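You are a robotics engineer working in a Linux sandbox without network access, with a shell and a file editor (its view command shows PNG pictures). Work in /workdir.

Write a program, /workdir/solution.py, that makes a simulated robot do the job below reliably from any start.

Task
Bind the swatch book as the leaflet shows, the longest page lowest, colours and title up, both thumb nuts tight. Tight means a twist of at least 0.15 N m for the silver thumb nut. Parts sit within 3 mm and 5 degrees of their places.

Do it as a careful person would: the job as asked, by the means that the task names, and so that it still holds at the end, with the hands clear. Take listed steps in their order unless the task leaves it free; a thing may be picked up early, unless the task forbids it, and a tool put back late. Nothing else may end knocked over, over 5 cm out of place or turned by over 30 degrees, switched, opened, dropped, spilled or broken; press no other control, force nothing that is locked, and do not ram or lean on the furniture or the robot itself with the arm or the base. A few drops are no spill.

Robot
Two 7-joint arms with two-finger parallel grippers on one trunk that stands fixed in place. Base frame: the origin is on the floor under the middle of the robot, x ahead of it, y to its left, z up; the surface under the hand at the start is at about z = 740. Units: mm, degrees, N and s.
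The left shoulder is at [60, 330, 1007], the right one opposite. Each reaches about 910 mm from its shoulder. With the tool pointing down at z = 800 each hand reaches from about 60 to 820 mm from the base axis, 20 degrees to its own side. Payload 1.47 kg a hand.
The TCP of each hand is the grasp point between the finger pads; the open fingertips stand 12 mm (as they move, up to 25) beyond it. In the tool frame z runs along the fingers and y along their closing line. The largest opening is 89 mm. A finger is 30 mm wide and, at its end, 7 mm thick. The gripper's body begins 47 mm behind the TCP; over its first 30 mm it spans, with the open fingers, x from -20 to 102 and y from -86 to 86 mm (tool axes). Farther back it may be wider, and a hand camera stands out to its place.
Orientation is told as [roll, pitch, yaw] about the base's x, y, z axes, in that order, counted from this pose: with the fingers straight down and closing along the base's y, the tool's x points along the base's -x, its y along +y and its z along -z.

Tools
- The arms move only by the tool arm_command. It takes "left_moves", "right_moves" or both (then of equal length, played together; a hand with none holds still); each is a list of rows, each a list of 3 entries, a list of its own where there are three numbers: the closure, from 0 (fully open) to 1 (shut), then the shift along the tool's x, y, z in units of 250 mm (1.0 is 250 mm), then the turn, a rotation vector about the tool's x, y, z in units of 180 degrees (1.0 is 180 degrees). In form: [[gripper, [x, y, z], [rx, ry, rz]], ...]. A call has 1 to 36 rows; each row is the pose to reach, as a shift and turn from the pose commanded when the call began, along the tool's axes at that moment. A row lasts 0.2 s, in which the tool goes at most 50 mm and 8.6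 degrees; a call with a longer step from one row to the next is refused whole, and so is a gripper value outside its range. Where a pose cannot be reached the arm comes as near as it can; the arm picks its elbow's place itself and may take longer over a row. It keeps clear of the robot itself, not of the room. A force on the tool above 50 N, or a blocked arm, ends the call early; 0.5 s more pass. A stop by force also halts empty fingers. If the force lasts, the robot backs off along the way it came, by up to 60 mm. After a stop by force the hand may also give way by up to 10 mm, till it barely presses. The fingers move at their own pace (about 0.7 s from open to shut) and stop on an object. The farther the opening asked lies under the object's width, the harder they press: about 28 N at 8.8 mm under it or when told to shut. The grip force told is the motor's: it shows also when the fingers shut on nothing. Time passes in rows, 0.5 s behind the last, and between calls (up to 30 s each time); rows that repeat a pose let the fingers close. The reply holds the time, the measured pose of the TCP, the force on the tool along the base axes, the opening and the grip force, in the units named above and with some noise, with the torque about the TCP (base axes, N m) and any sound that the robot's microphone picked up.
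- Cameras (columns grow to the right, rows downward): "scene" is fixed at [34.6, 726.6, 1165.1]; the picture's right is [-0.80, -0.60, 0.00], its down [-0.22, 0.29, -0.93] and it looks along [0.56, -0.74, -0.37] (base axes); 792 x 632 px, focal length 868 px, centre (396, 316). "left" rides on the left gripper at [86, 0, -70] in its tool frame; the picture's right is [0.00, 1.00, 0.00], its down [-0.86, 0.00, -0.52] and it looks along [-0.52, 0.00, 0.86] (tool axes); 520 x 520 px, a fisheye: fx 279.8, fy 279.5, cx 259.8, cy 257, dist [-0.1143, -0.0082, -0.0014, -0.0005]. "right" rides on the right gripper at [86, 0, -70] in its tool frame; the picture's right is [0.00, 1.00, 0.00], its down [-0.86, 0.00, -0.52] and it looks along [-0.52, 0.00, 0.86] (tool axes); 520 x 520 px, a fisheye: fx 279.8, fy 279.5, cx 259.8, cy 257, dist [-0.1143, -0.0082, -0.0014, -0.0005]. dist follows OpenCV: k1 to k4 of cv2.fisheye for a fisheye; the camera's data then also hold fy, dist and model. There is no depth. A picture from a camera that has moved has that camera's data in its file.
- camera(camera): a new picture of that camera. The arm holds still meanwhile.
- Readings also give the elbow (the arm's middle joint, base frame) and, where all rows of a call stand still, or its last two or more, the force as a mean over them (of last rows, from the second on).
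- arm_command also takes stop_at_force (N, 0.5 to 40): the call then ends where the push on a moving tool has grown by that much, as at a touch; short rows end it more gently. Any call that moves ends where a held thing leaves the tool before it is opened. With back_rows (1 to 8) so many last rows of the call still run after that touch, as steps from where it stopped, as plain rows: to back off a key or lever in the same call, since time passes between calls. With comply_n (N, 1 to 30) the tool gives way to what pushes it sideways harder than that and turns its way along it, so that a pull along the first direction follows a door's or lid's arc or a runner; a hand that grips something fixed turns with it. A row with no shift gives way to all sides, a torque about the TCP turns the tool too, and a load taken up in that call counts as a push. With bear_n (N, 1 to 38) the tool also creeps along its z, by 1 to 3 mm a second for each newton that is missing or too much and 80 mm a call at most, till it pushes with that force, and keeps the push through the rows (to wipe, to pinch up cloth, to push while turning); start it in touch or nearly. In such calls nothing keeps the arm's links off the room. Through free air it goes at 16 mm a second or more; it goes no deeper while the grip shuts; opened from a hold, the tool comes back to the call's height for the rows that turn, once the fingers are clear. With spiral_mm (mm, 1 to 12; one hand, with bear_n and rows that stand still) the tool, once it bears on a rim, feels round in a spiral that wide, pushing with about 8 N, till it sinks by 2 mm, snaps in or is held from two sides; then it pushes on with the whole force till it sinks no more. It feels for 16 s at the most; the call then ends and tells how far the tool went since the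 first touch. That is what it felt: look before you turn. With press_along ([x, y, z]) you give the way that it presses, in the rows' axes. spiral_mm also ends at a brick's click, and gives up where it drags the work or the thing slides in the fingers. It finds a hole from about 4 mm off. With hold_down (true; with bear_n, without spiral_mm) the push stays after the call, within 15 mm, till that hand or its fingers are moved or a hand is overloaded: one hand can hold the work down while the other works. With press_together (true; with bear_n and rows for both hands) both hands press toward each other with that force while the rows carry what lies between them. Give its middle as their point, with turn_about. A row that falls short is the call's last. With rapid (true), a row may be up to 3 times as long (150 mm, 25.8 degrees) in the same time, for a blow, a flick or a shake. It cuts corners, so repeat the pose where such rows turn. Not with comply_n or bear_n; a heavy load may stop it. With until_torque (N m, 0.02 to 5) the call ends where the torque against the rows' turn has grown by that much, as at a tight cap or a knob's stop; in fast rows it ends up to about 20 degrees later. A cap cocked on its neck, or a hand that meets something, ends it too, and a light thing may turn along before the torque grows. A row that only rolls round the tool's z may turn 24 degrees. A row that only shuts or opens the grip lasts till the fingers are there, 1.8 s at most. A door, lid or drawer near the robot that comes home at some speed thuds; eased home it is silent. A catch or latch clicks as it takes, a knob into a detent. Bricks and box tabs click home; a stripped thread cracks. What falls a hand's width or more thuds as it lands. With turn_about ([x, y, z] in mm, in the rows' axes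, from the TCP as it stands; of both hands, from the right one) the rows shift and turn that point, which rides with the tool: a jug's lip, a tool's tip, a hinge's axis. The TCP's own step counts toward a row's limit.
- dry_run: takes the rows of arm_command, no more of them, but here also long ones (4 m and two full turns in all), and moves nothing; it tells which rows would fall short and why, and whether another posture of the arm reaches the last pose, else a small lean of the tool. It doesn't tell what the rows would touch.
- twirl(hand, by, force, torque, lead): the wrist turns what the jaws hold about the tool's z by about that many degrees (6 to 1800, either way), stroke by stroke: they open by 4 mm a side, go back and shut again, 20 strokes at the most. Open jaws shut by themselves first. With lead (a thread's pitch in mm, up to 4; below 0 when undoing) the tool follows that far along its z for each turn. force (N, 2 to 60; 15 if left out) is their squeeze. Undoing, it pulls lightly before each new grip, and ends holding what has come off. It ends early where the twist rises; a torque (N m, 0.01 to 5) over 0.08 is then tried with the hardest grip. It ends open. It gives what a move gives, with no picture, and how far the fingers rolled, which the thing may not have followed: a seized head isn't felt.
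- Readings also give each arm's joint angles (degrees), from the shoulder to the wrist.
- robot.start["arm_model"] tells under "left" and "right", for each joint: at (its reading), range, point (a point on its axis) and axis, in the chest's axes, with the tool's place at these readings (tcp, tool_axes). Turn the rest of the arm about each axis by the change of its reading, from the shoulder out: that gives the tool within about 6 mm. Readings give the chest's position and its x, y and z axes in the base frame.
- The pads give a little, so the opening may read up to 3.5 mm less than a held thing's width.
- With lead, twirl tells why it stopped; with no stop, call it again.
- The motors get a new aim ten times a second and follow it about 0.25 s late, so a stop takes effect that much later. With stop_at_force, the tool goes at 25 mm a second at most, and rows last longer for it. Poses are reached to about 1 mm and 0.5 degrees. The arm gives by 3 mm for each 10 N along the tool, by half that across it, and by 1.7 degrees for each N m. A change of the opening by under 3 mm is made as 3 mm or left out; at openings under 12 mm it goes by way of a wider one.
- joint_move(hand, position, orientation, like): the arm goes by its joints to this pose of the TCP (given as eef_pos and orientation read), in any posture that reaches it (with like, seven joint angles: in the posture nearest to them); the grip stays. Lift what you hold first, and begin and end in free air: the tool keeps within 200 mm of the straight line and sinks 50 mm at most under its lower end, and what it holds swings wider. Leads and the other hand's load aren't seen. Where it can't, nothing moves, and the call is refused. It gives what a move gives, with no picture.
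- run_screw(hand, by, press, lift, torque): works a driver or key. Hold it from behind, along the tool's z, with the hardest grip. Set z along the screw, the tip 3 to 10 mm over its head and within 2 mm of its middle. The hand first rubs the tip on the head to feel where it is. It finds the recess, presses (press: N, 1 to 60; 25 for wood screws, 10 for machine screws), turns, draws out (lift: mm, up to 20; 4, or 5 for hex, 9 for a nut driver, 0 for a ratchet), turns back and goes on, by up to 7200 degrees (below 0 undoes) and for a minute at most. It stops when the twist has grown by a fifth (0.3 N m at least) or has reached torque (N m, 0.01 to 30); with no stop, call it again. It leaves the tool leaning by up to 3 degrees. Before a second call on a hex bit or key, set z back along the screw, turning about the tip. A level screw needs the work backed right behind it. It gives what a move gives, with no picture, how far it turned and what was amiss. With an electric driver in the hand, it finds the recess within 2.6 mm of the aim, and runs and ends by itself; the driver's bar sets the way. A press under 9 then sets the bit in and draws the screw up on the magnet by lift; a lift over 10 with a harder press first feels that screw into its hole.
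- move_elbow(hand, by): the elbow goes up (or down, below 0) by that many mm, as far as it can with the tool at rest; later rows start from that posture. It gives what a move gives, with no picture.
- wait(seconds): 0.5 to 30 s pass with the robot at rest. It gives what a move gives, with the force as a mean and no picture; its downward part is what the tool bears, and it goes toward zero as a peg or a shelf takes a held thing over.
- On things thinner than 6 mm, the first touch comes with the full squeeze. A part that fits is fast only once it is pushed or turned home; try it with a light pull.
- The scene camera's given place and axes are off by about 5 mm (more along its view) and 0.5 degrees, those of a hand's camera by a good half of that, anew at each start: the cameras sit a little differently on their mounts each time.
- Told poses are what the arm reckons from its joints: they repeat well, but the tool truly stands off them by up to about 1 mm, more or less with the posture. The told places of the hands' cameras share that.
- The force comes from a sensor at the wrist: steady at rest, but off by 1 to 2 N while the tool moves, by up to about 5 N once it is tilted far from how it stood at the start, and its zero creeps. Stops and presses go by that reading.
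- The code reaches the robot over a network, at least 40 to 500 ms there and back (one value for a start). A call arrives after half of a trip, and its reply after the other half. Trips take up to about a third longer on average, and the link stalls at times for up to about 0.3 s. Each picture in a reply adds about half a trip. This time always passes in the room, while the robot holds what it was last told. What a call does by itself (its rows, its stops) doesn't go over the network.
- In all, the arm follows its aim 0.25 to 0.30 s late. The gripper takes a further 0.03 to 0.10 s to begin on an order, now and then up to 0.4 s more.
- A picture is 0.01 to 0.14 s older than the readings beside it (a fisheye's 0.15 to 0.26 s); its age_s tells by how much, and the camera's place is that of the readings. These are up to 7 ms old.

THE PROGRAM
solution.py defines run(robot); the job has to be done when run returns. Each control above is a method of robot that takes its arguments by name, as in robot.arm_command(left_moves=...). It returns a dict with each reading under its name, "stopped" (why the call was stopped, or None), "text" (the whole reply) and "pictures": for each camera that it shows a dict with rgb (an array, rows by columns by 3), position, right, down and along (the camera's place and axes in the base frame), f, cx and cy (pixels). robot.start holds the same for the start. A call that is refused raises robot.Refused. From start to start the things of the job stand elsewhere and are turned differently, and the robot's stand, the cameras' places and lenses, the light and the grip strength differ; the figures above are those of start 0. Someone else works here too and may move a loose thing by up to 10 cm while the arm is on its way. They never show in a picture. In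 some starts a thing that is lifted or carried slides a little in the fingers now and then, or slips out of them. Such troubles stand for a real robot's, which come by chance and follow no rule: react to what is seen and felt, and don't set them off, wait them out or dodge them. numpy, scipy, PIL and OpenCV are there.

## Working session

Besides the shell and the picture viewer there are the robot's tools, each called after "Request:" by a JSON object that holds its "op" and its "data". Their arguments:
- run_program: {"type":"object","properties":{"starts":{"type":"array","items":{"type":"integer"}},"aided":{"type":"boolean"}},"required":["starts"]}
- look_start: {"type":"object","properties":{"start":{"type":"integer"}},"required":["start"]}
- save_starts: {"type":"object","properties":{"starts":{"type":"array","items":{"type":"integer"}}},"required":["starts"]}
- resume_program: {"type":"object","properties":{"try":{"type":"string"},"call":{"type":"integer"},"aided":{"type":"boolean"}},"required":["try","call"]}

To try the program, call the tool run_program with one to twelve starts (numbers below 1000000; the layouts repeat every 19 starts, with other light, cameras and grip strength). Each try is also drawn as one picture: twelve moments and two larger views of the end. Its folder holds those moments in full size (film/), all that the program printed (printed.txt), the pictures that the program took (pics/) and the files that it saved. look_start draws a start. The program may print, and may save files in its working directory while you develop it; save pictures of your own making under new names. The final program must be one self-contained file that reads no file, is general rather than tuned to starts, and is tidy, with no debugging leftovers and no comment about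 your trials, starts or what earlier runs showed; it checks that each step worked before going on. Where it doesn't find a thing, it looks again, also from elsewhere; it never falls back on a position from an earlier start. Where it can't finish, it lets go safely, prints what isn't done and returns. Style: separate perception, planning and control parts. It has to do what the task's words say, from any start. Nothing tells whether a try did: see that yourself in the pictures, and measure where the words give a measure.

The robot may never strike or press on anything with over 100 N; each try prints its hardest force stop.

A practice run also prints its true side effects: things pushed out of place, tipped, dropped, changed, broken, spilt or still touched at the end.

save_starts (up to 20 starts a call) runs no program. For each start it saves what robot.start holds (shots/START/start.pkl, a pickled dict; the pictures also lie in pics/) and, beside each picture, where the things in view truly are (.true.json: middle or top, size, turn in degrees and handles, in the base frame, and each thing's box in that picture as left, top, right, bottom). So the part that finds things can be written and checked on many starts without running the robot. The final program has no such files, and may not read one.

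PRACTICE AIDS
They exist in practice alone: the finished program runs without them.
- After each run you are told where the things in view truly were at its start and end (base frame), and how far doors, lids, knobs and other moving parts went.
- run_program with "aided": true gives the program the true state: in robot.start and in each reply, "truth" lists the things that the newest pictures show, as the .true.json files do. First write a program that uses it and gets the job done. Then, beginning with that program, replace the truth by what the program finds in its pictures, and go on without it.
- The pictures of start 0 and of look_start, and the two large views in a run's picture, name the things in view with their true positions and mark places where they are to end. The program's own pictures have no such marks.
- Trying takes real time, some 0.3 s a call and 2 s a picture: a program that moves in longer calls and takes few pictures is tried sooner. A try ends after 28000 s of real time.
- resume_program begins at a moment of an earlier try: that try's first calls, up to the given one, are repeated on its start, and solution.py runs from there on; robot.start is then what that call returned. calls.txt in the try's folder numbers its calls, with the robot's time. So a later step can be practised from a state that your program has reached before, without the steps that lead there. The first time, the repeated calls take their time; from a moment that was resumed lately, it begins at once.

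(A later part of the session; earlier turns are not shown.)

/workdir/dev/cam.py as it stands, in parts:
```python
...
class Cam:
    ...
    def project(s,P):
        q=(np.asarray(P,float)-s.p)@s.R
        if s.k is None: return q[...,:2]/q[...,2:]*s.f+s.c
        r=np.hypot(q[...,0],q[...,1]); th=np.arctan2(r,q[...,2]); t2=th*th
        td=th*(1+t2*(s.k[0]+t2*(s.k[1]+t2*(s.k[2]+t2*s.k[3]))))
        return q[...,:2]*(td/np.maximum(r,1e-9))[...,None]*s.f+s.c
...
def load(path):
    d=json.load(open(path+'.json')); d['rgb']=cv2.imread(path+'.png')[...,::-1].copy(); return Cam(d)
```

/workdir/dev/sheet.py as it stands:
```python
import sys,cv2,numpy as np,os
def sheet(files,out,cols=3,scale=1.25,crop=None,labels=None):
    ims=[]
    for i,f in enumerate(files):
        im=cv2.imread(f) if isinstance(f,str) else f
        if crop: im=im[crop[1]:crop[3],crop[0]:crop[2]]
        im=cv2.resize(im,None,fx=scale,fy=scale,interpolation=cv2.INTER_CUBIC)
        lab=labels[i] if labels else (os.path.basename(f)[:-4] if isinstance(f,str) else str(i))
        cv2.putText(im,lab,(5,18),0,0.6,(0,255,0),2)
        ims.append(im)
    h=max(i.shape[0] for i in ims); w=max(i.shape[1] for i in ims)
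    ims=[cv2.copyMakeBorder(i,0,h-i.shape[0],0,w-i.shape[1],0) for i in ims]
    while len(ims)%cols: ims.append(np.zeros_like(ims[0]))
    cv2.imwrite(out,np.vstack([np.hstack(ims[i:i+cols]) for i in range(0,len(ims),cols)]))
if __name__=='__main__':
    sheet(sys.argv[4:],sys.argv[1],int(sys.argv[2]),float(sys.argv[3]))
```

```bash
cd /workdir; cat > dev/data.py <<'EOF'
import pickle,numpy as np,cv2,sys
sys.path.insert(0,'/workdir/dev')
from sheet import sheet
STARTS=[0,2,7,12,5,6,15,16,17]
def log(s,run='005'): return pickle.load(open(f'/workdir/runs/{run}_start{s}/log.pkl','rb'))
def pics(s,tag,hand=None,run='005'): return [(r['pictures'][c],r.get('truth')) for t,c,r in log(s,run) if t.startswith(tag) and (hand in (None,c)) and c in r['pictures'] and (c!='scene' or hand=='scene')]
def bgr(x): return np.ascontiguousarray(x[...,::-1])
EOF
python3 -c "
import sys; sys.path.insert(0,'dev')
from data import *; from cam import Cam
ims=[];lab=[]
for s in [0,7,12,5,2,17]:
    for p,T in pics(s,'nut'):
        c=Cam(p); ns=[t for t in T if 'nut' in t['name']]
        t=min(ns,key=lambda t:np.linalg.norm(c.p-t['centre'])); uv=c.project(t['centre']).astype(int)
        ims.append(bgr(cv2.getRectSubPix(p['rgb'],(80,80),(float(uv[0]),float(uv[1]))))); lab.append(f\"{s} {t['tilt']}\")
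sheet(ims,'v/a.png',8,3,labels=lab)
ims=[];lab=[]
for s in STARTS:
    for p,T in pics(s,'high black')+pics(s,'low black'):
        ims.append(bgr(p['rgb'][40:400,190:330])); lab.append(str(s))
sheet(ims,'v/b.png',9,1.5,labels=lab)
"

```

```text
(no output)
```

View /workdir/v/a.png

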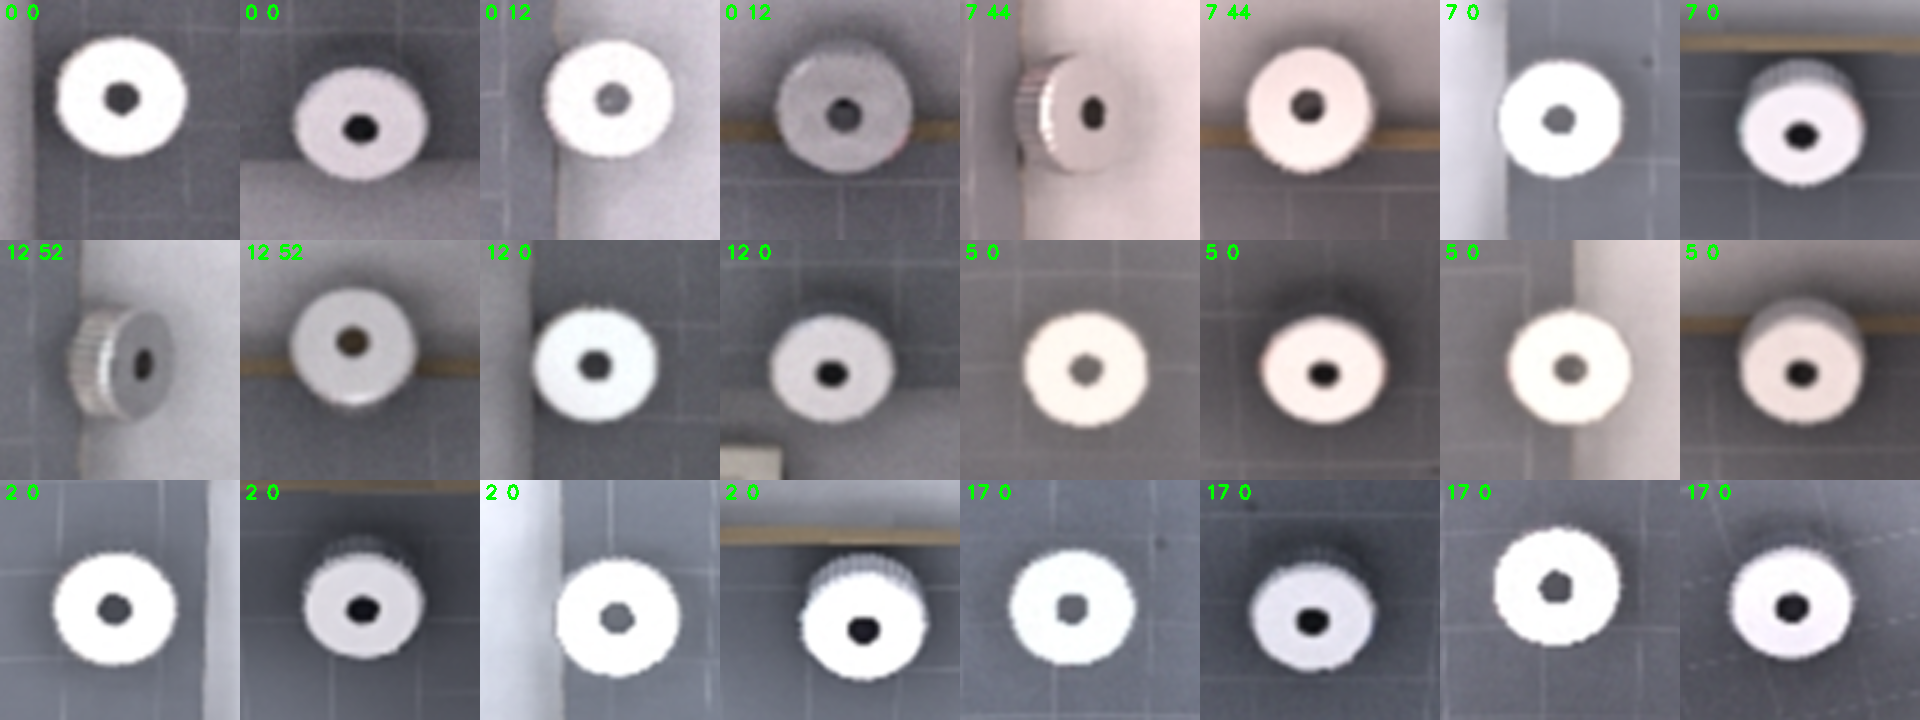

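View /workdir/v/b.png

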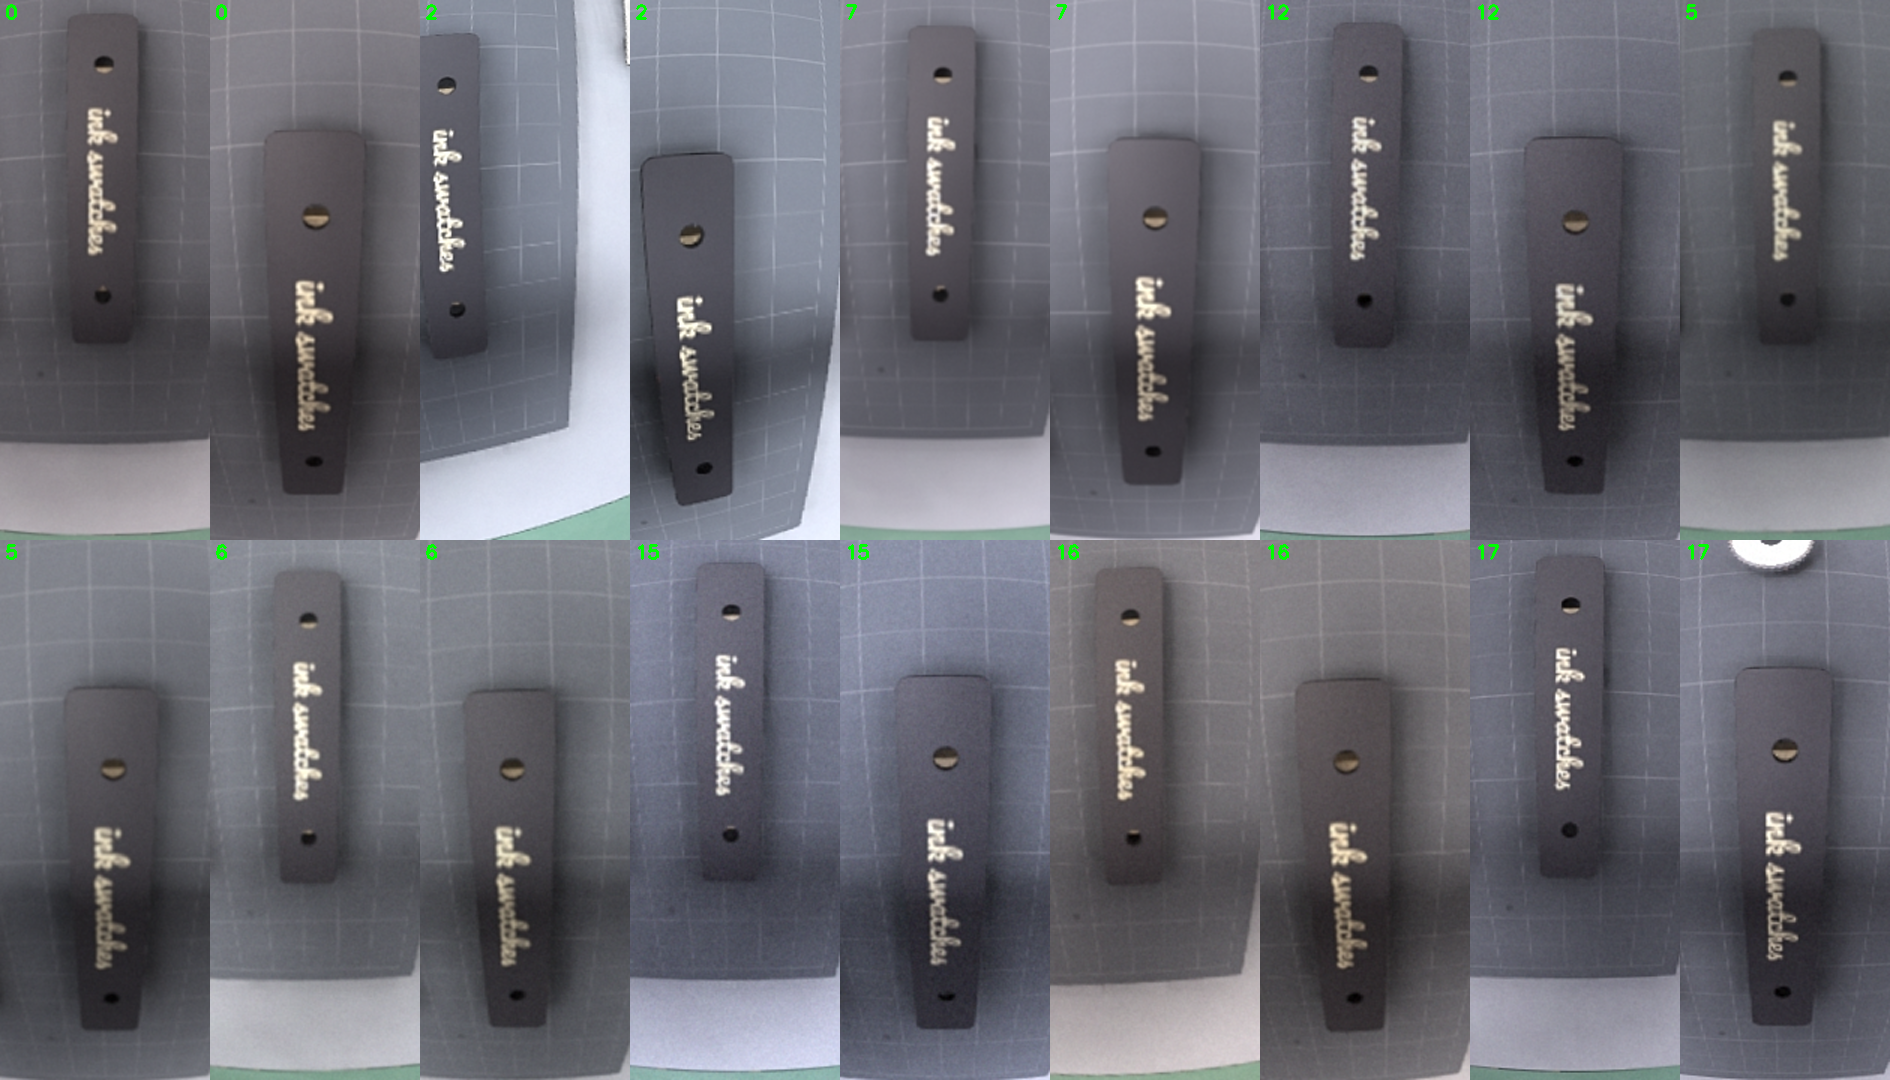

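```bash
cd /workdir; cat > dev/p0_geometry.py <<'EOF'
"""Binds a swatch book: four pages and a cover go over the posts of the back, then two thumb nuts.

Units are mm, degrees and N. A part's frame has its origin in the middle of its top face and z up;
a plate's x runs along its length and its y towards the spine.
"""
from dataclasses import dataclass
from itertools import product

import cv2
import numpy as np
from scipy.ndimage import gaussian_filter1d
from scipy.spatial.transform import Rotation

# ======================================================================================
# Geometry
# ======================================================================================

X, Y, Z = np.eye(3)


def unit(v):
    return v / np.maximum(np.linalg.norm(v, axis=-1, keepdims=True), 1e-9)


def turn(axis, degrees):
    return Rotation.from_rotvec(np.asarray(axis, float) * degrees, degrees=True).as_matrix()


def heading(v):
    return float(np.degrees(np.arctan2(v[1], v[0])))


def wrapped(degrees):
    return (degrees + 180.0) % 360.0 - 180.0


def angle_between(a, b):
    return float(np.degrees(np.arctan2(np.linalg.norm(np.cross(a, b)), a @ b)))


def shortest_turn(a, b):
    """The smallest rotation that takes direction a to direction b."""
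    return turn(unit(np.cross(a, b)), angle_between(a, b))


class Pose:
    """A rigid placement. `a @ b` composes two poses; `a @ points` places points."""

    def __init__(self, R=np.eye(3), t=(0.0, 0.0, 0.0)):
        self.R, self.t = np.array(R, float), np.array(t, float)

    def __matmul__(self, other):
        if isinstance(other, Pose):
            return Pose(self.R @ other.R, self.R @ other.t + self.t)
        return np.asarray(other, float) @ self.R.T + self.t

    def inv(self):
        return Pose(self.R.T, -self.R.T @ self.t)

    def moved(self, shift):
        return Pose(self.R, self.t + shift)

    def at_height(self, z):
        return Pose(self.R, [self.t[0], self.t[1], z])

    def nudged(self, step):
        """Shifted by step[:3] and turned about its own origin by the rotation vector step[3:6]."""
        return Pose(turn(step[3:6], 1.0) @ self.R, self.t + step[:3])

    def levelled(self):
        return Pose(turn(Z, self.yaw), self.t)

    @property
    def yaw(self):
        return heading(self.R[:, 0])

    @property
    def tilt(self):
        return angle_between(self.R[:, 2], Z)


@dataclass
class Box:
    pose: Pose
    low: tuple
    high: tuple

    def hides(self, eye, points):
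        """Which of the points lie behind this box, seen from the eye."""
        to_box = self.pose.inv()
        start, way = to_box @ eye, (points - eye) @ self.pose.R
        way = np.where(np.abs(way) < 1e-9, 1e-9, way)
        a, b = (np.array(self.low) - start) / way, (np.array(self.high) - start) / way
        enter, leave = np.minimum(a, b).max(-1), np.maximum(a, b).min(-1)
        return (enter < leave) & (leave > 0) & (enter < 1)

    def distance(self, points):
        local = self.pose.inv() @ points
        return np.linalg.norm(local - np.clip(local, self.low, self.high), axis=-1)


# ======================================================================================
# The parts and the gripper
# ======================================================================================

@dataclass(frozen=True)
class Plate:
    name: str
    look: str
    width: float
    thickness: float
    length: float = 150.0
    corner: float = 4.0
    spine: float = 13.0

    def holes(self):
        """The middles of the two holes (of the two posts, for the back) in the top face."""
        y = self.width / 2 - self.spine
        return np.array([[-POST_SPAN / 2, y, 0.0], [POST_SPAN / 2, y, 0.0]])

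    def box(self, pose, margin=0.0):
        half = np.array([self.length, self.width]) / 2 + margin
        return Box(pose, (*-half, -self.thickness), (*half, 0.0))


BOARD = Plate("project board", "board", 300.0, 8.0, length=720.0, corner=1.0)
BACK = Plate("book back", "wood", 71.0, 6.0, length=156.0, corner=5.0, spine=16.0)
PAGES = [Plate("blue page", "blue", 59.0, 3.0), Plate("teal page", "teal", 51.0, 3.0),
         Plate("orange page", "orange", 43.0, 3.0), Plate("pink page", "pink", 35.0, 3.0)]
COVER = Plate("cover", "black", 27.0, 4.0)
LEAVES = PAGES + [COVER]
POST_SPAN, POST_HEIGHT, POST_RADIUS, HOLE_RADIUS = 100.0, 25.0, 3.0, 3.7
NUT_RADIUS, NUT_HEIGHT, NUT_BORE, NUT_PITCH = 12.0, 14.0, 3.1, 1.0
RAIL_HEIGHT = 11.0
TABLE_Z = 740.0

MAX_OPENING = 88.8


def finger_reach(opening):
    """How far the fingertips stand beyond the TCP; they swing on 55 mm links."""
    sideways = 35.5 - (MAX_OPENING - opening) / 2
    return float(np.sqrt(55.0 ** 2 - sideways ** 2)) - 30.2


def gripper_boxes(tool, opening):
    """Fingers, links and body of a gripper as boxes."""
    half, tip = opening / 2, finger_reach(opening)
    boxes = [Box(tool, (-40, -60, -260), (45, 60, -52))]
    for side in (-1, 1):
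        for x, y, z in (((-16.5, 16.5), (half - 1, half + 9), (tip - 18, tip + 1)),
                        ((-17, 17), (half - 1, half + 15), (tip - 45, tip - 18)),
                        ((-22, 22), (half - 3, half + 50), (-55, tip - 45))):
            low, high = sorted((side * y[0], side * y[1]))
            boxes.append(Box(tool, (x[0], low, z[0]), (x[1], high, z[1])))
    return boxes
EOF
cat > dev/p1_perception.py <<'EOF'


# ======================================================================================
# Perception: pictures
# ======================================================================================

HUES = {"blue": 250.0, "teal": 195.0, "orange": 45.0, "pink": 10.0}


def camera_pose(picture):
    axes = np.array([picture["right"], picture["down"], picture["along"]], float).T
    left, _, right = np.linalg.svd(axes)
    return Pose(left @ right, picture["position"])


def look_map(rgb, look):
    """A picture that is high where a surface of that look is."""
    red, green, blue = np.moveaxis(rgb, -1, 0)
    light, redness, yellowness = (red + green + blue) / 3, red - green, (red + green) / 2 - blue
    if look in HUES:
        c, s = np.cos(np.radians(HUES[look])), np.sin(np.radians(HUES[look]))
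        return np.maximum(c * redness + s * yellowness - 0.8 * np.abs(c * yellowness - s * redness), 0)
    return {"wood": 0.5 * light + 0.7 * yellowness, "black": 1.5 * (red + blue - 2 * green) - light,
            "board": -light, "light": light}[look]


class View:
    """One picture of a hand camera, with the boxes that stand in front of it."""

    def __init__(self, picture, correction=Pose(), blockers=()):
        self.told = camera_pose(picture)
        self.pose = self.told @ correction
        self.rgb = np.asarray(picture["rgb"], np.float32)
        self.focal = np.array([picture["f"], picture["fy"]], float)
        self.centre = np.array([picture["cx"], picture["cy"]], float) - 0.5
        self.distortion = np.array(picture["dist"], float)
        self.blockers = list(blockers)
        self._maps = {}

    def map(self, look):
        if look not in self._maps:
            self._maps[look] = look_map(self.rgb, look).astype(np.float32)
        return self._maps[look]

    def project(self, points, pose=None):
        pose = pose or self.pose
        q = (points - pose.t) @ pose.R
        radial = np.maximum(np.hypot(q[..., 0], q[..., 1]), 1e-9)
        angle = np.minimum(np.arctan2(radial, q[..., 2]), 1.4)
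        bent = angle * np.polyval([*self.distortion[::-1], 1.0], angle ** 2)
        return q[..., :2] * (bent / radial)[..., None] * self.focal + self.centre

    def sees(self, points, blockers=()):
        seen = np.linalg.norm(self.project(points) - self.centre, axis=-1) < 0.475 * len(self.rgb)
        for box in [*self.blockers, *blockers]:
            seen &= ~box.hides(self.pose.t, points)
        return seen

    def top_view(self, points):
        """The colours at a grid of points, and which of them are in sight."""
        return sample(self.rgb, self.project(points)), self.sees(points)


def sample(image, pixels):
    pixels = pixels.astype(np.float32)
    return cv2.remap(image, pixels[..., 0], pixels[..., 1], cv2.INTER_CUBIC, borderMode=cv2.BORDER_REPLICATE)


def grid(pose, length, width, step):
    """Points over a rectangle in the pose's xy plane; columns run along x, rows along y."""
    x, y = np.meshgrid(np.arange(-length / 2, length / 2 + 1e-6, step), np.arange(-width / 2, width / 2 + 1e-6, step))
    return pose @ np.stack([x, y, np.zeros_like(x)], -1)


# ======================================================================================
# Perception: fitting a part's edges to pictures
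# ======================================================================================

@dataclass
class Contour:
    """Edge points of a part in its own frame. `sign` is 1 where the look map falls outwards, 0 where
    it may go either way; `group` tells the outline (0) from holes (1)."""
    points: np.ndarray
    normals: np.ndarray
    sign: np.ndarray
    group: np.ndarray

    def only(self, keep):
        return Contour(self.points[keep], self.normals[keep], self.sign[keep], self.group[keep])

    def tangents(self):
        return np.cross(Z, self.normals)


def circle(count):
    angles = (np.arange(count) + 0.5) * 2 * np.pi / count
    return np.stack([np.cos(angles), np.sin(angles), np.zeros(count)], -1)


def plate_contour(plate, eye):
    """The edges of a plate that tell its place, for an eye given in the plate's frame."""
    points, normals = [], []
    for normal, out, span in ((X, plate.length, plate.width), (Y, plate.width, plate.length)):
        free = span / 2 - plate.corner - 1
        along = np.linspace(-free, free, int(np.clip(free, 12, 60)))[:, None] * np.cross(Z, normal)
        for side in (-1, 1):
            points.append(side * normal * out / 2 + along)
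            normals.append(np.tile(side * normal, (len(along), 1)))
    outline = sum(map(len, points))
    if plate in LEAVES:
        for hole in plate.holes():
            points.append(hole + HOLE_RADIUS * circle(16))
            normals.append(-circle(16))
    points, normals = np.vstack(points), np.vstack(normals)
    group = (np.arange(len(points)) >= outline).astype(int)
    sign = np.ones(len(points))
    if plate is COVER:
        # Its side faces are black like its top, so its edge is where the side face ends.
        side_seen = ((eye - points) * normals).sum(-1) > 0
        points[side_seen & (group == 0), 2] = -plate.thickness
        sign[group == 1] = 0
    return Contour(points, normals, sign, group)


@dataclass
class Matches:
    """Edges found in one view, each across its contour point's line in the picture."""
    view: View
    points: np.ndarray
    pixels: np.ndarray
    across: np.ndarray
    weights: np.ndarray
    group: np.ndarray

    def misses(self, pose, camera=None):
        return ((self.view.project(pose @ self.points, camera) - self.pixels) * self.across).sum(-1)


def match_edges(view, look, contour, tangents, pose, reach, weakest):
    """Looks for an edge within `reach` pixels of each contour point."""
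    at = view.project(pose @ contour.points)
    along = unit(view.project(pose @ (contour.points + 0.1 * tangents)) - at)
    across = np.stack([-along[:, 1], along[:, 0]], -1)
    outward = view.project(pose @ (contour.points + 0.1 * contour.normals)) - at
    across *= np.where((across * outward).sum(-1) < 0, -1.0, 1.0)[:, None]
    offsets = np.arange(-np.ceil(reach) - 3, np.ceil(reach) + 3.1, 0.5)
    line = at[:, None] + offsets[:, None] * across[:, None]
    spread = np.where(contour.group == 0, 1.0, 0.4)[:, None, None] * along[:, None]
    profile = np.mean([sample(view.map(look), line + k * spread) for k in (-2, -1, 0, 1, 2)], 0)
    fall = -2 * gaussian_filter1d(profile, 1.4, axis=1, order=1, mode="nearest")
    fall = np.where(contour.sign[:, None] == 0, np.abs(fall), fall * contour.sign[:, None])
    peak = (fall >= np.roll(fall, 1, 1)) & (fall > np.roll(fall, -1, 1)) & (np.abs(offsets) <= reach)
    best = np.argmax(np.where(peak, fall * (1 - 0.5 * (offsets / reach) ** 2), -1), 1).clip(1, len(offsets) - 2)
    rows = np.arange(len(at))
    before, top, after = fall[rows, best - 1], fall[rows, best], fall[rows, best + 1]
    fraction = np.clip(0.5 * (before - after) / np.minimum(before - 2 * top + after, -1e-6), -1, 1)
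    weights = np.where(peak[rows, best], np.clip(top / weakest - 0.5, 0, 1), 0)
    return Matches(view, contour.points, at + (offsets[best] + 0.5 * fraction)[:, None] * across, across,
                   weights, contour.group)


def plate_matches(view, plate, pose, reach_mm, blockers=()):
    contour = plate_contour(plate, pose.inv() @ view.pose.t)
    contour = contour.only(view.sees(pose @ contour.points, blockers))
    if len(contour.points) < 8:
        return None
    reach = max(reach_mm * view.focal[0] / np.linalg.norm(pose.t - view.pose.t), 2.0)
    return match_edges(view, plate.look, contour, contour.tangents(), pose, reach, 1.5 if plate is COVER else 6.0)


def robust_solve(misses, weights, start, sigma, scale, rounds=3):
    """Gauss-Newton on pixel misses, with Cauchy weights and a prior that holds the unknowns near zero."""
    x, sigma = np.array(start, float), np.asarray(sigma, float)
    for _ in range(rounds):
        miss = misses(x)
        jacobian = np.stack([(misses(x + 1e-3 * e) - miss) * 1e3 for e in np.eye(len(x))], -1)
        w = weights / (1 + (miss / scale) ** 2) / max(scale, 0.7) ** 2
        normal = jacobian.T @ (w[:, None] * jacobian) + np.diag(sigma ** -2.0)
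        x -= np.linalg.solve(normal, jacobian.T @ (w * miss) + x / sigma ** 2)
    return x, np.sqrt(np.diag(np.linalg.inv(normal)))


@dataclass
class Fit:
    """A fitted pose, the shares of the outline and of the holes that were found, the number of
    contour points in sight, and the uncertainty of each coordinate."""
    pose: Pose
    outline: float
    holes: float
    count: int
    doubt: np.ndarray


def fit_edges(find_matches, guess, sigma, reaches):
    """Moves a guessed pose onto the edges that find_matches(pose, reach) gives."""
    x = np.zeros(7)
    for reach in reaches:
        found = [m for m in find_matches(guess.nudged(x), reach) if m is not None]
        if not found:
            return Fit(guess, 0.0, 0.0, 0, np.full(6, np.inf))

        def misses(x):
            # The last unknown is the blur's spread of all edges.
            return np.concatenate([m.misses(guess.nudged(x)) + x[6] for m in found])

        weights = np.concatenate([m.weights for m in found])
        x, doubt = robust_solve(misses, weights, x, [*sigma, 0.25], max(0.5, 0.6 * reach))
    hit = weights * (np.abs(misses(x)) < 0.9)
    group = np.concatenate([m.group for m in found])
    shares = [float(hit[group == g].mean()) if (group == g).any() else 0.0 for g in (0, 1)]
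    return Fit(guess.nudged(x), *shares, len(hit), doubt[:6])


LYING = (20, 20, 3, 0.3, 0.3, 10)
FREE = (20, 20, 10, 8, 8, 10)


def fit_plate(views, plate, guess, sigma=FREE, reach=5.0, blockers=()):
    reaches = [r for r in (12, 8, 5, 5, 3, 2) if r <= reach] + [1.2, 0.8, 0.6]
    return fit_edges(lambda pose, r: [plate_matches(v, plate, pose, r, blockers) for v in views],
                     guess, sigma, reaches)


def fit_camera_mount(views, plate, guess, top_z):
    """The correction of a hand camera's told pose that makes all views of a lying plate agree.

    Returns it with the plate's pose and the smallest share of edges that a view then finds."""
    guess, x = guess.levelled().at_height(top_z), np.zeros(13)
    sigma = [20, 20, 0.05, 0.1, 0.1, 10, 5, 5, 5, 1, 1, 1, 0.25]
    for reach in (8, 5, 3, 2, 1.2, 0.8, 0.8):
        for view in views:
            view.pose = view.told @ Pose().nudged(x[6:12])
        found = [m for m in (plate_matches(v, plate, guess.nudged(x), reach) for v in views) if m is not None]

        def misses(x):
            pose, correction = guess.nudged(x), Pose().nudged(x[6:12])
            return [m.misses(pose, m.view.told @ correction) + x[12] for m in found]

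        weights = np.concatenate([m.weights for m in found])
        x, _ = robust_solve(lambda x: np.concatenate(misses(x)), weights, x, sigma, max(0.7, 0.6 * reach))
    agreement = min(np.mean(m.weights * (np.abs(miss) < 1.5)) for m, miss in zip(found, misses(x)))
    return Pose().nudged(x[6:12]), guess.nudged(x), float(agreement)
EOF
cat > dev/t_cal.py <<'EOF'
import sys; sys.path.insert(0,'/workdir/dev')
exec(open('/workdir/dev/p0_geometry.py').read()+open('/workdir/dev/p1_perception.py').read())
from data import *
import pickle,time
np.set_printoptions(precision=2,suppress=True,linewidth=170)
R_DOWN=np.diag([-1.,1,-1])
def toolpose(rep,h): return Pose(Rotation.from_euler('xyz',rep[h+'_orientation'],degrees=True).as_matrix()@R_DOWN,rep[h+'_eef_pos'])
def mount(s,h):
    st=pickle.load(open(f'/workdir/shots/{s}/start.pkl','rb')); return toolpose(st,h).inv()@camera_pose(st['pictures'][h])
def mkview(s,h,p,corr=Pose(),w=88.8):
    tool=camera_pose(p)@mount(s,h).inv(); return View(p,corr,gripper_boxes(tool,w))
def tpose(t,top=None): return Pose(turn(Z,t['yaw']),[*t['centre'][:2],t['foot_top_z'][1] if top is None else top])
def find(T,key): return [t for t in T if key in t['name']][0]
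def p6(p): return np.r_[p.t,Rotation.from_matrix(p.R).as_rotvec(degrees=True)]
if __name__=='__main__':
  out={}
  for s in STARTS:
    for h,pl,key in (('left',PAGES[3],'pink'),('right',PAGES[1],'teal')):
        P=pics(s,'cal',h); views=[mkview(s,h,p) for p,T in P]; t=find(P[0][1],key)
        tz=[r for tg,c,r in log(s) if tg=='touch' and c==h][0][h+'_eef_pos'][2]-finger_reach(0)
        t0=time.time(); corr,pose,ag=fit_camera_mount(views,pl,tpose(t),tz); out[s,h]=(corr.R,corr.t)
        print(s,h,'corr',p6(corr),'pose',p6(pose)-p6(tpose(t)),round(ag,2),round(time.time()-t0,1))
        if s in (0,2):
          for v in views:
            f=fit_plate([v],pl,pose,reach=2); print('      ',p6(f.pose)-p6(pose),round(f.outline,2),round(f.holes,2),f.count,f.doubt)
  pickle.dump(out,open('/workdir/dev/corr.pkl','wb'))
  print(p6(mount(0,'left')),p6(mount(2,'right')))
  for key,pl in zip(('blue','teal','orange','pink'),PAGES):
    hs=[]
    for s in STARTS:
      for p,T in pics(s,'survey'):
        v=View(p); g=grid(tpose(find(T,key)),130,pl.width-12,2); rgb,seen=v.top_view(g); c=rgb.reshape(-1,3)
        a=c[:,0]-c[:,1]; b=(c[:,0]+c[:,1])/2-c[:,2]; hs.append(np.c_[(np.degrees(np.arctan2(b,a))+60)%360-60,np.hypot(a,b),np.hypot(a,b)/c.mean(1)])
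    print(key,np.percentile(np.vstack(hs),[3,25,50,75,97],axis=0).T)
EOF
python3 dev/t_cal.py
```

```text
0 left corr [-1.29  1.49  5.32 -0.5   0.19  0.51] pose [-0.03 -0.51  0.43 -0.08  0.07 -0.78] 1.0 0.3
       [ 0.    0.18 -1.38 -0.08  0.54 -0.01] 1.0 1.0 176 [0.08 0.21 0.88 0.58 2.27 0.08]
       [ 0.1  -0.11  0.25 -0.04 -0.48  0.11] 1.0 0.97 176 [0.14 0.14 0.23 0.28 0.4  0.16]
       [ 0.13  0.12 -0.39  0.29  0.24  0.06] 0.99 1.0 176 [0.06 0.13 0.34 0.23 1.24 0.05]
       [-0.29  0.13  0.39 -0.41  0.81  0.19] 1.0 1.0 176 [0.13 0.2  0.2  0.31 0.37 0.2 ]
       [-0.08  0.1  -0.28  0.29  0.12  0.  ] 1.0 0.91 176 [0.06 0.1  0.22 0.15 1.   0.04]
0 right corr [-0.51 -0.71  8.74 -0.14  0.28 -0.15] pose [ 0.56 -0.46  0.73 -0.13 -0.02 -0.28] 0.99 0.2
       [-0.12 -0.14 -0.67  1.35 -1.35 -0.02] 1.0 0.88 192 [0.08 0.17 0.69 0.39 1.14 0.08]
       [-0.16  0.02 -0.3   0.21 -0.04 -0.01] 1.0 0.97 192 [0.12 0.13 0.2  0.2  0.25 0.12]
       [ 0.04  0.09 -0.26  0.38 -0.69 -0.  ] 1.0 0.88 192 [0.06 0.1  0.26 0.15 0.62 0.05]
       [ 0.05 -0.16 -0.12  0.01  0.44  0.19] 1.0 0.91 192 [0.13 0.18 0.19 0.25 0.23 0.16]
       [-0.06 -0.11  0.15 -0.03 -0.27 -0.03] 1.0 0.81 192 [0.06 0.08 0.17 0.1  0.51 0.04]
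2 left corr [-0.66  2.23 -5.8   0.05  0.29 -0.31] pose [ 0.75  0.79  0.52 -0.03  0.1   0.11] 1.0 0.2
       [ 0.05 -0.04 -0.66  0.48  0.43 -0.09] 1.0 1.0 176 [0.08 0.23 0.95 0.74 2.28 0.08]
       [ 0.27 -0.38  0.34  0.38 -0.36 -0.02] 1.0 1.0 173 [0.15 0.14 0.25 0.33 0.41 0.18]
       [-0.    0.23 -0.26  0.33  0.04  0.02] 1.0 1.0 176 [0.07 0.15 0.38 0.36 1.32 0.05]
       [-0.29 -0.25  0.39 -0.42  0.97  0.29] 1.0 1.0 175 [0.14 0.21 0.23 0.34 0.4  0.23]
       [-0.07  0.28 -0.26  0.3   0.14  0.  ] 1.0 0.94 176 [0.06 0.12 0.26 0.26 1.06 0.05]
2 right corr [-4.37 -2.73 -0.99  0.03  0.21 -1.21] pose [-0.23  0.49  0.22 -0.07  0.1   1.  ] 0.99 0.2
       [-0.01 -0.27 -1.34 -0.19 -0.35  0.01] 1.0 0.91 192 [0.08 0.19 0.77 0.41 1.15 0.08]
       [ 0.01 -0.21 -0.13  0.29 -0.1   0.02] 0.99 1.0 189 [0.13 0.13 0.21 0.21 0.26 0.13]
       [-0.04 -0.05 -0.28  0.05 -0.36 -0.13] 1.0 1.0 192 [0.07 0.12 0.29 0.18 0.63 0.05]
       [-0.1   0.24  0.18 -0.31  0.33  0.01] 1.0 0.97 192 [0.15 0.18 0.21 0.29 0.24 0.18]
       [-0.04 -0.14 -0.22  0.31 -0.53  0.01] 1.0 1.0 192 [0.06 0.09 0.2  0.13 0.49 0.05]
7 left corr [1.98 1.83 1.45 0.12 0.02 0.31] pose [ 0.56  0.23  0.32  0.07  0.16 -0.8 ] 1.0 0.2
7 right corr [ 0.36  0.68 -0.64 -0.04 -0.02 -0.29] pose [ 0.56  0.99  0.22 -0.01  0.02 -0.07] 1.0 0.3
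12 left corr [ 0.74  1.15 -4.44  0.26  0.15  0.36] pose [-0.43  0.1  -0.48 -0.06  0.16 -0.57] 1.0 0.2
12 right corr [-0.36 -0.92  5.28  0.14  0.08 -0.46] pose [-0.36  0.22  0.53 -0.12  0.1   0.08] 1.0 0.2
5 left corr [-0.29  0.46 -4.54 -0.1  -0.19  0.29] pose [-0.4   0.31  0.53 -0.05  0.24 -0.31] 0.99 0.2
5 right corr [-2.63 -2.53  0.38  0.06  0.11 -0.54] pose [-0.42  0.75  0.02 -0.18  0.17  0.74] 1.0 0.2
6 left corr [-0.68  1.19  3.25 -0.14 -0.37  0.65] pose [ 0.82 -0.67  0.72 -0.04  0.1  -0.29] 1.0 0.2
6 right corr [ 1.91 -1.02 -2.7   0.36  0.15  0.11] pose [-0.21  0.01  0.03 -0.08  0.06  0.1 ] 0.99 0.2
15 left corr [ 1.11 -0.69  0.07 -0.18  0.13  0.3 ] pose [ 0.26  0.47  0.33 -0.1   0.12 -0.31] 1.0 0.2
15 right corr [-0.91 -0.33  1.9   0.08  0.31 -0.12] pose [ 0.25  0.68  0.52 -0.2   0.02  0.41] 0.99 0.2
16 left corr [-1.44  1.35 -7.46  0.05 -0.17  0.2 ] pose [-0.16  0.56  0.22 -0.09  0.07  0.02] 1.0 0.2
16 right corr [ 1.62 -1.03  1.58 -0.15  0.17 -0.43] pose [-0.03  0.47  0.62 -0.11 -0.04  0.84] 0.98 0.2
17 left corr [ 1.79 -0.48 -2.48 -0.24 -0.25  0.29] pose [ 0.74 -0.    0.52 -0.03  0.13 -0.59] 1.0 0.2
17 right corr [ 2.05  2.12  4.84  0.09 -0.12  0.18] pose [ 1.16  0.64  0.33  0.    0.09 -0.73] 1.0 0.2
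[ 85.5    0.15 -69.4  -24.45 -24.52  87.63] [ 86.1    0.35 -70.6  -24.4  -24.37  87.6 ]
blue [[236.12 242.92 245.74 250.75 261.16]
 [ 37.04  99.51 112.83 123.92 140.5 ]
 [  0.27   0.62   0.72   0.89   1.15]]
teal [[201.29 203.63 205.69 207.46 211.46]
 [ 50.21 106.03 122.14 135.1  158.09]
 [  0.49   0.72   0.78   0.85   1.  ]]
orange [[ 43.64  49.87  54.24  62.37  87.17]
 [ 46.24  86.03 109.31 130.54 163.53]
 [  0.22   0.44   0.6    0.78   1.09]]
pink [[ -4.34   6.99  10.43  13.45  18.27]
 [ 59.34 111.14 135.83 153.11 172.89]
 [  0.31   0.62   0.84   1.02   1.29]]
```

```bash
cd /workdir; cat > dev/t_cal2.py <<'EOF'
exec(open('/workdir/dev/t_cal.py').read().split("if __name__")[0])
res=[]
for s in STARTS:
    for h,pl,key in (('left',PAGES[3],'pink'),('right',PAGES[1],'teal')):
        P=pics(s,'cal',h); views=[mkview(s,h,p) for p,T in P]; t=find(P[0][1],key)
        tz=[r for tg,c,r in log(s) if tg=='touch' and c==h][0][h+'_eef_pos'][2]-finger_reach(0)
        corr,pose,ag=fit_camera_mount(views,pl,tpose(t),tz)
        found=[plate_matches(v,pl,pose,0.8) for v in views]
        c0=views[0].centre.copy(); f0=views[0].focal.copy(); d0=views[0].distortion.copy()
        def misses(x):
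            out=[]
            for m in found:
                m.view.centre=c0+x[13:15]; m.view.focal=f0+x[15]; m.view.distortion=d0+[x[16]*0.01,0,0,0]
                pts=m.points.copy(); g=m.group==1; o=~g
                hc=np.c_[np.sign(pts[g,0])*50,np.full(g.sum(),pl.width/2-13),np.zeros(g.sum())]
                pts[g]=hc+(pts[g]-hc)*(1+x[17]/3.7)+np.c_[np.sign(pts[g,0])*x[18],np.full(g.sum(),x[19]),np.zeros(g.sum())]
                pts[o,1]*=1+x[20]/pl.width
                out.append(((m.view.project(pose.nudged(x)@pts,m.view.told@corr@Pose().nudged(x[6:12]))-m.pixels)*m.across).sum(-1)+x[12])
            return np.concatenate(out)
        w=np.concatenate([m.weights for m in found])
        sig=[20,20,0.05,0.1,0.1,10,5,5,5,1,1,1,0.25]+[3,3,3,1e-3,1,1,1,1]
        r0=np.std(misses(np.zeros(21)))
        x,d=robust_solve(misses,w,np.zeros(21),sig,0.7,5); res.append(x[12:])
        print(s,h,x[12:],round(r0,2),round(np.std(misses(x)),2),f0,c0)
print('edge,cx,cy,f,k1,hole r,span/2,hole y,width'); print(np.mean(res,0)); print(np.std(res,0)); print(d[12:])
EOF
python3 dev/t_cal2.py
```

```text
0 left [ 0.14  1.61  2.86  0.6  -0.    0.    0.25 -0.04 -0.13] 0.33 0.29 [279.8 279.5] [259.3 256.5]
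0 right [-0.22 -0.94  1.01  0.62 -0.   -0.05  0.06 -0.02 -0.03] 0.32 0.31 [279.8 279.5] [259.3 256.5]
2 left [-0.02  1.84  2.62  3.04 -0.   -0.05  0.15 -0.05  0.01] 0.27 0.22 [279.8 279.5] [259.3 256.5]
2 right [-0.1   1.61  0.9   0.18 -0.   -0.03  0.13 -0.08 -0.2 ] 0.27 0.24 [279.8 279.5] [259.3 256.5]
7 left [ 0.16  1.58  2.58 -0.26 -0.    0.02  0.26 -0.03 -0.21] 0.3 0.26 [279.8 279.5] [259.3 256.5]
7 right [-0.05  0.75  1.08  0.7  -0.    0.02  0.12 -0.07 -0.24] 0.3 0.28 [279.8 279.5] [259.3 256.5]
12 left [ 0.18  0.04  1.83  0.76 -0.    0.02  0.22  0.   -0.13] 0.3 0.27 [279.8 279.5] [259.3 256.5]
12 right [ 0.08 -0.41 -0.17  0.18 -0.    0.14  0.24 -0.05 -0.41] 0.31 0.27 [279.8 279.5] [259.3 256.5]
5 left [ 0.23  0.3   1.33  0.27 -0.    0.01  0.28 -0.02 -0.18] 0.31 0.27 [279.8 279.5] [259.3 256.5]
5 right [ 0.05  0.56  0.46  0.03 -0.    0.02  0.19 -0.06 -0.32] 0.32 0.29 [279.8 279.5] [259.3 256.5]
6 left [ 0.1   0.6   2.55  1.22 -0.    0.04  0.27 -0.03 -0.14] 0.28 0.23 [279.8 279.5] [259.3 256.5]
6 right [-0.01 -0.48  0.45  0.48 -0.   -0.02  0.15 -0.05 -0.19] 0.33 0.32 [279.8 279.5] [259.3 256.5]
15 left [ 0.13  0.51  2.56  1.84 -0.   -0.11  0.18 -0.07 -0.08] 0.3 0.25 [279.8 279.5] [259.3 256.5]
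15 right [-0.07 -0.21 -0.03 -0.61 -0.    0.05  0.15 -0.08 -0.19] 0.29 0.28 [279.8 279.5] [259.3 256.5]
16 left [ 0.03  0.4   2.54  1.33 -0.   -0.06  0.18 -0.05 -0.09] 0.29 0.26 [279.8 279.5] [259.3 256.5]
16 right [ 0.04 -0.82 -0.58 -0.26  0.    0.12  0.29 -0.02 -0.29] 0.39 0.37 [279.8 279.5] [259.3 256.5]
17 left [ 0.16  1.82  2.77  1.06 -0.    0.02  0.26 -0.07 -0.22] 0.3 0.26 [279.8 279.5] [259.3 256.5]
17 right [-0.21 -0.72  1.07  1.93 -0.   -0.01  0.06 -0.06 -0.04] 0.28 0.26 [279.8 279.5] [259.3 256.5]
edge,cx,cy,f,k1,hole r,span/2,hole y,width
[ 0.03  0.45  1.44  0.73 -0.    0.01  0.19 -0.05 -0.17]
[0.12 0.91 1.1  0.88 0.   0.06 0.07 0.02 0.1 ]
[0.11 1.07 1.1  0.66 0.   0.08 0.08 0.06 0.1 ]
```

```bash
cd /workdir; python3 - <<'EOF'
import re
p='dev/p1_perception.py'; s=open(p).read()
s=s.replace('''np.array([picture["cx"], picture["cy"]], float) - 0.5''','''np.array([picture["cx"], picture["cy"]], float)''')
s=s.replace('"blue": 250.0, "teal": 195.0, "orange": 45.0, "pink": 10.0','"blue": 247.0, "teal": 205.0, "orange": 52.0, "pink": 10.0')
s=s.replace('''    points, normals = [], []
    for normal, out, span''','''    points, normals = [], []
    margin = 0.2 if plate in PAGES else 0.0  # a page's colour stops just short of its rim
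    for normal, out, span''')
s=s.replace("points.append(side * normal * out / 2 + along)","points.append(side * normal * (out / 2 - margin) + along)")
open(p,'w').write(s)
EOF
python3 dev/t_cal.py >/dev/null
cat > dev/t_parts.py <<'EOF'
exec(open('/workdir/dev/t_cal.py').read().split("if __name__")[0])
C=pickle.load(open('/workdir/dev/corr.pkl','rb'))
post=[]
for s in STARTS:
    for h in ('left','right'):
        corr=Pose(*C[s,h])
        p,T=pics(s,'book',h)[0]; v=mkview(s,h,p,corr)
        try: g=tpose(find(T,'back'),754)
        except IndexError:
            b=tpose(find(T,'blue')); g=Pose(turn(Z,b.yaw-2),b.t); g=Pose(g.R,g@[210,-7,0]).at_height(754)
        f=fit_plate([v],BACK,g); f2=fit_plate([v],BACK,g,LYING)
        # post tops
        tops=[]
        for hp in BACK.holes():
            c=circle(24); con=Contour(c*2.2,c,np.ones(24),np.ones(24,int)); gp=f2.pose@Pose(t=hp+[0,0,25])
            ft=fit_edges(lambda pose,r:[match_edges(v,'light',con,con.tangents(),pose,max(r*2,1.5),4)],gp,(5,5,.01,.01,.01,.01),[1.5,1,1,.7])
            tops.append(f2.pose.inv()@ft.pose.t)
        post.append(np.r_[tops[0][:2],tops[1][:2]])
        print(s,h,'back',p6(f.pose)-p6(g),round(f.outline,2),f.count,'lying',(p6(f2.pose)-p6(g))[[0,1,2,5]],post[-1])
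print(np.median(post[0::2],0),np.median(post[1::2],0))
for s in STARTS:
    corr=Pose(*C[s,'right'])
    for tag,pl,key in (('high black',COVER,'cover'),('low black',COVER,'cover')):
        p,T=pics(s,tag,'right')[0]; v=mkview(s,'right',p,corr); g=tpose(find(T,key))
        f=fit_plate([v],pl,g.nudged(np.array([2,-2,0,0,0,1.])))
        print(s,tag,p6(f.pose)-p6(g),round(f.outline,2),round(f.holes,2),f.count)
EOF
python3 dev/t_parts.py
```

```text
0 left back [-0.74 -0.41  0.03  0.27 -0.29 -0.79] 1.0 178 lying [-0.7  -0.41  0.02 -0.79] [-50.12  20.29  49.88  20.5 ]
0 right back [ 0.55 -0.35  0.08 -0.23  0.25 -0.29] 1.0 178 lying [ 0.51 -0.34  0.09 -0.29] [-49.79  20.36  49.96  20.54]
2 left back [ 0.96  0.96 -0.16 -0.06 -0.04  0.04] 1.0 178 lying [ 0.96  0.96 -0.17  0.04] [-47.06  19.11  50.    20.51]
2 right back [-1.24 -0.42 -0.32  0.13  0.05  0.88] 1.0 178 lying [-1.23 -0.39 -0.34  0.88] [-50.02  20.51  50.12  20.54]
7 left back [-0.39 -0.11  0.14 -0.24  0.4  -0.95] 1.0 178 lying [-0.43 -0.1   0.17 -0.95] [-47.59  19.26  49.91  20.35]
7 right back [-0.37 -0.06 -0.42  0.06  0.6  -0.25] 1.0 178 lying [-0.4   0.06 -0.47 -0.25] [-49.78  20.35  49.98  20.45]
12 left back [-1.1  -0.9  -0.88 -0.24  0.03 -0.54] 1.0 178 lying [-1.12 -0.92 -0.9  -0.54] [-46.89  18.48  49.89  20.48]
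12 right back [ 0.4  -0.67 -0.22  0.49 -0.48 -0.07] 1.0 178 lying [ 0.47 -0.68 -0.23 -0.07] [-49.84  20.51  49.49  20.52]
5 left back [-1.2   0.21  0.81 -0.13  0.22 -0.44] 1.0 178 lying [-1.22  0.21  0.84 -0.44] [-50.    19.5   49.68  20.35]
5 right back [-0.65  0.21 -0.73  0.44 -0.41  0.51] 1.0 178 lying [-0.59  0.21 -0.74  0.5 ] [-49.72  20.37  50.21  18.45]
6 left back [-0.57 -0.33  0.06 -0.22  0.26 -0.37] 1.0 178 lying [-0.6  -0.33  0.07 -0.38] [-50.65  19.98  49.91  20.42]
6 right back [ 0.31 -0.56 -0.86  0.21  0.4   0.03] 1.0 178 lying [ 0.31 -0.46 -0.9   0.03] [-49.72  20.47  49.37  20.18]
15 left back [ 0.18  0.86  0.05 -0.06  0.29 -0.56] 1.0 178 lying [ 0.16  0.88  0.11 -0.56] [-47.56  20.88  49.81  20.2 ]
15 right back [ 0.05  0.74  0.21  0.48 -0.34  0.44] 1.0 178 lying [0.11 0.76 0.19 0.44] [-49.9   20.33  49.98  20.59]
16 left back [-0.25 -0.48  0.02 -0.26  0.33 -0.13] 1.0 178 lying [-0.29 -0.48  0.06 -0.13] [-50.03  20.53  49.91  20.27]
16 right back [-0.4  -0.07 -0.08  0.4  -0.29  0.64] 1.0 178 lying [-0.36 -0.06 -0.08  0.64] [-49.78  20.4   49.84  20.57]
17 left back [-0.72  0.72 -0.51  0.38 -0.06 -0.84] 1.0 178 lying [-0.69  0.76 -0.43 -0.84] [-47.66  21.03  50.14  20.44]
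17 right back [ 1.35  0.36 -0.52 -0.28  0.29 -0.72] 1.0 178 lying [ 1.31  0.37 -0.5  -0.72] [-49.83  20.48  49.99  20.39]
[-47.66  19.98  49.91  20.42] [-49.79  20.4   49.98  20.52]
0 high black [ 1.05 -1.89  1.93  2.53  1.72 -0.35] 0.71 0.88 176
0 low black [ 0.39 -0.78  1.38  1.05  0.45 -0.34] 0.87 0.75 176
2 high black [-1.03 -0.29  1.28  0.88  0.22  0.99] 0.93 0.97 176
2 low black [-0.62  0.53  1.07 -0.2   0.52  0.82] 0.82 0.91 176
7 high black [-0.12 -0.81  1.25  2.59  3.68 -0.46] 0.72 0.59 176
7 low black [ 0.27  1.3   1.42  0.99  1.26 -0.39] 0.81 0.82 176
12 high black [ 0.92 -1.52  1.46  2.42  2.09 -0.1 ] 0.68 0.66 176
12 low black [ 0.75  0.09  1.12  1.29 -0.15 -0.19] 0.81 0.72 176
5 high black [ 0.13 -0.53  1.03  3.18  2.    0.2 ] 0.57 0.81 176
5 low black [-0.04  0.83  1.    0.19  1.55  0.41] 0.73 0.72 176
6 high black [ 0.57 -2.36  4.25  4.93  6.   -0.29] 0.63 0.36 176
6 low black [ 1.29  1.43  6.02  3.2   4.5  -0.36] 0.71 0.34 176
15 high black [-0.08 -1.43  2.59  2.24  4.65  0.32] 0.73 0.56 176
15 low black [ 0.21  2.05  9.47  3.99  4.48 -0.17] 0.6 0.52 176
16 high black [ 1.24 -4.05 10.61  8.22 10.28  0.22] 0.74 0.54 176
16 low black [0.25 0.68 2.3  1.46 0.59 0.36] 0.77 0.8 176
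17 high black [ 1.05 -0.51  1.24  6.1  -2.87 -0.78] 0.62 0.91 176
17 low black [ 0.63  0.32  1.12  0.55  0.91 -0.78] 0.79 0.81 176
```

```bash
cd /workdir; sed -i 's/corner=5.0, spine=16.0/corner=5.0, spine=15.0/' dev/p0_geometry.py; cat > dev/t_cov.py <<'EOF'
exec(open('/workdir/dev/t_cal.py').read().split("if __name__")[0])
C=pickle.load(open('/workdir/dev/corr.pkl','rb'))
ims=[]
for s in [0,6,16,5]:
    corr=Pose(*C[s,'right'])
    p,T=pics(s,'low black','right')[0]; v=mkview(s,'right',p,corr); g=tpose(find(T,'cover'),763)
    f=fit_plate([v],COVER,g,(20,20,.1,.1,.1,10))
    G=grid(f.pose,164,41,0.25)[::-1]; rgb,_=v.top_view(G)
    r,gg,b=np.moveaxis(rgb,-1,0); L=rgb.mean(-1)
    def n(x): lo,hi=np.percentile(x,[2,90]); return cv2.cvtColor(np.clip((x-lo)/(hi-lo)*255,0,255).astype(np.uint8),cv2.COLOR_GRAY2BGR)
    ims+=[n(L),n(cv2.GaussianBlur((r-gg)/L,(0,0),2)),n(cv2.GaussianBlur((b-gg)/L,(0,0),2))]
sheet(ims,'/workdir/v/a.png',3,1,labels=['L','r-g','b-g']*4)
EOF
python3 dev/t_cov.py
```

```text
(no output)
```

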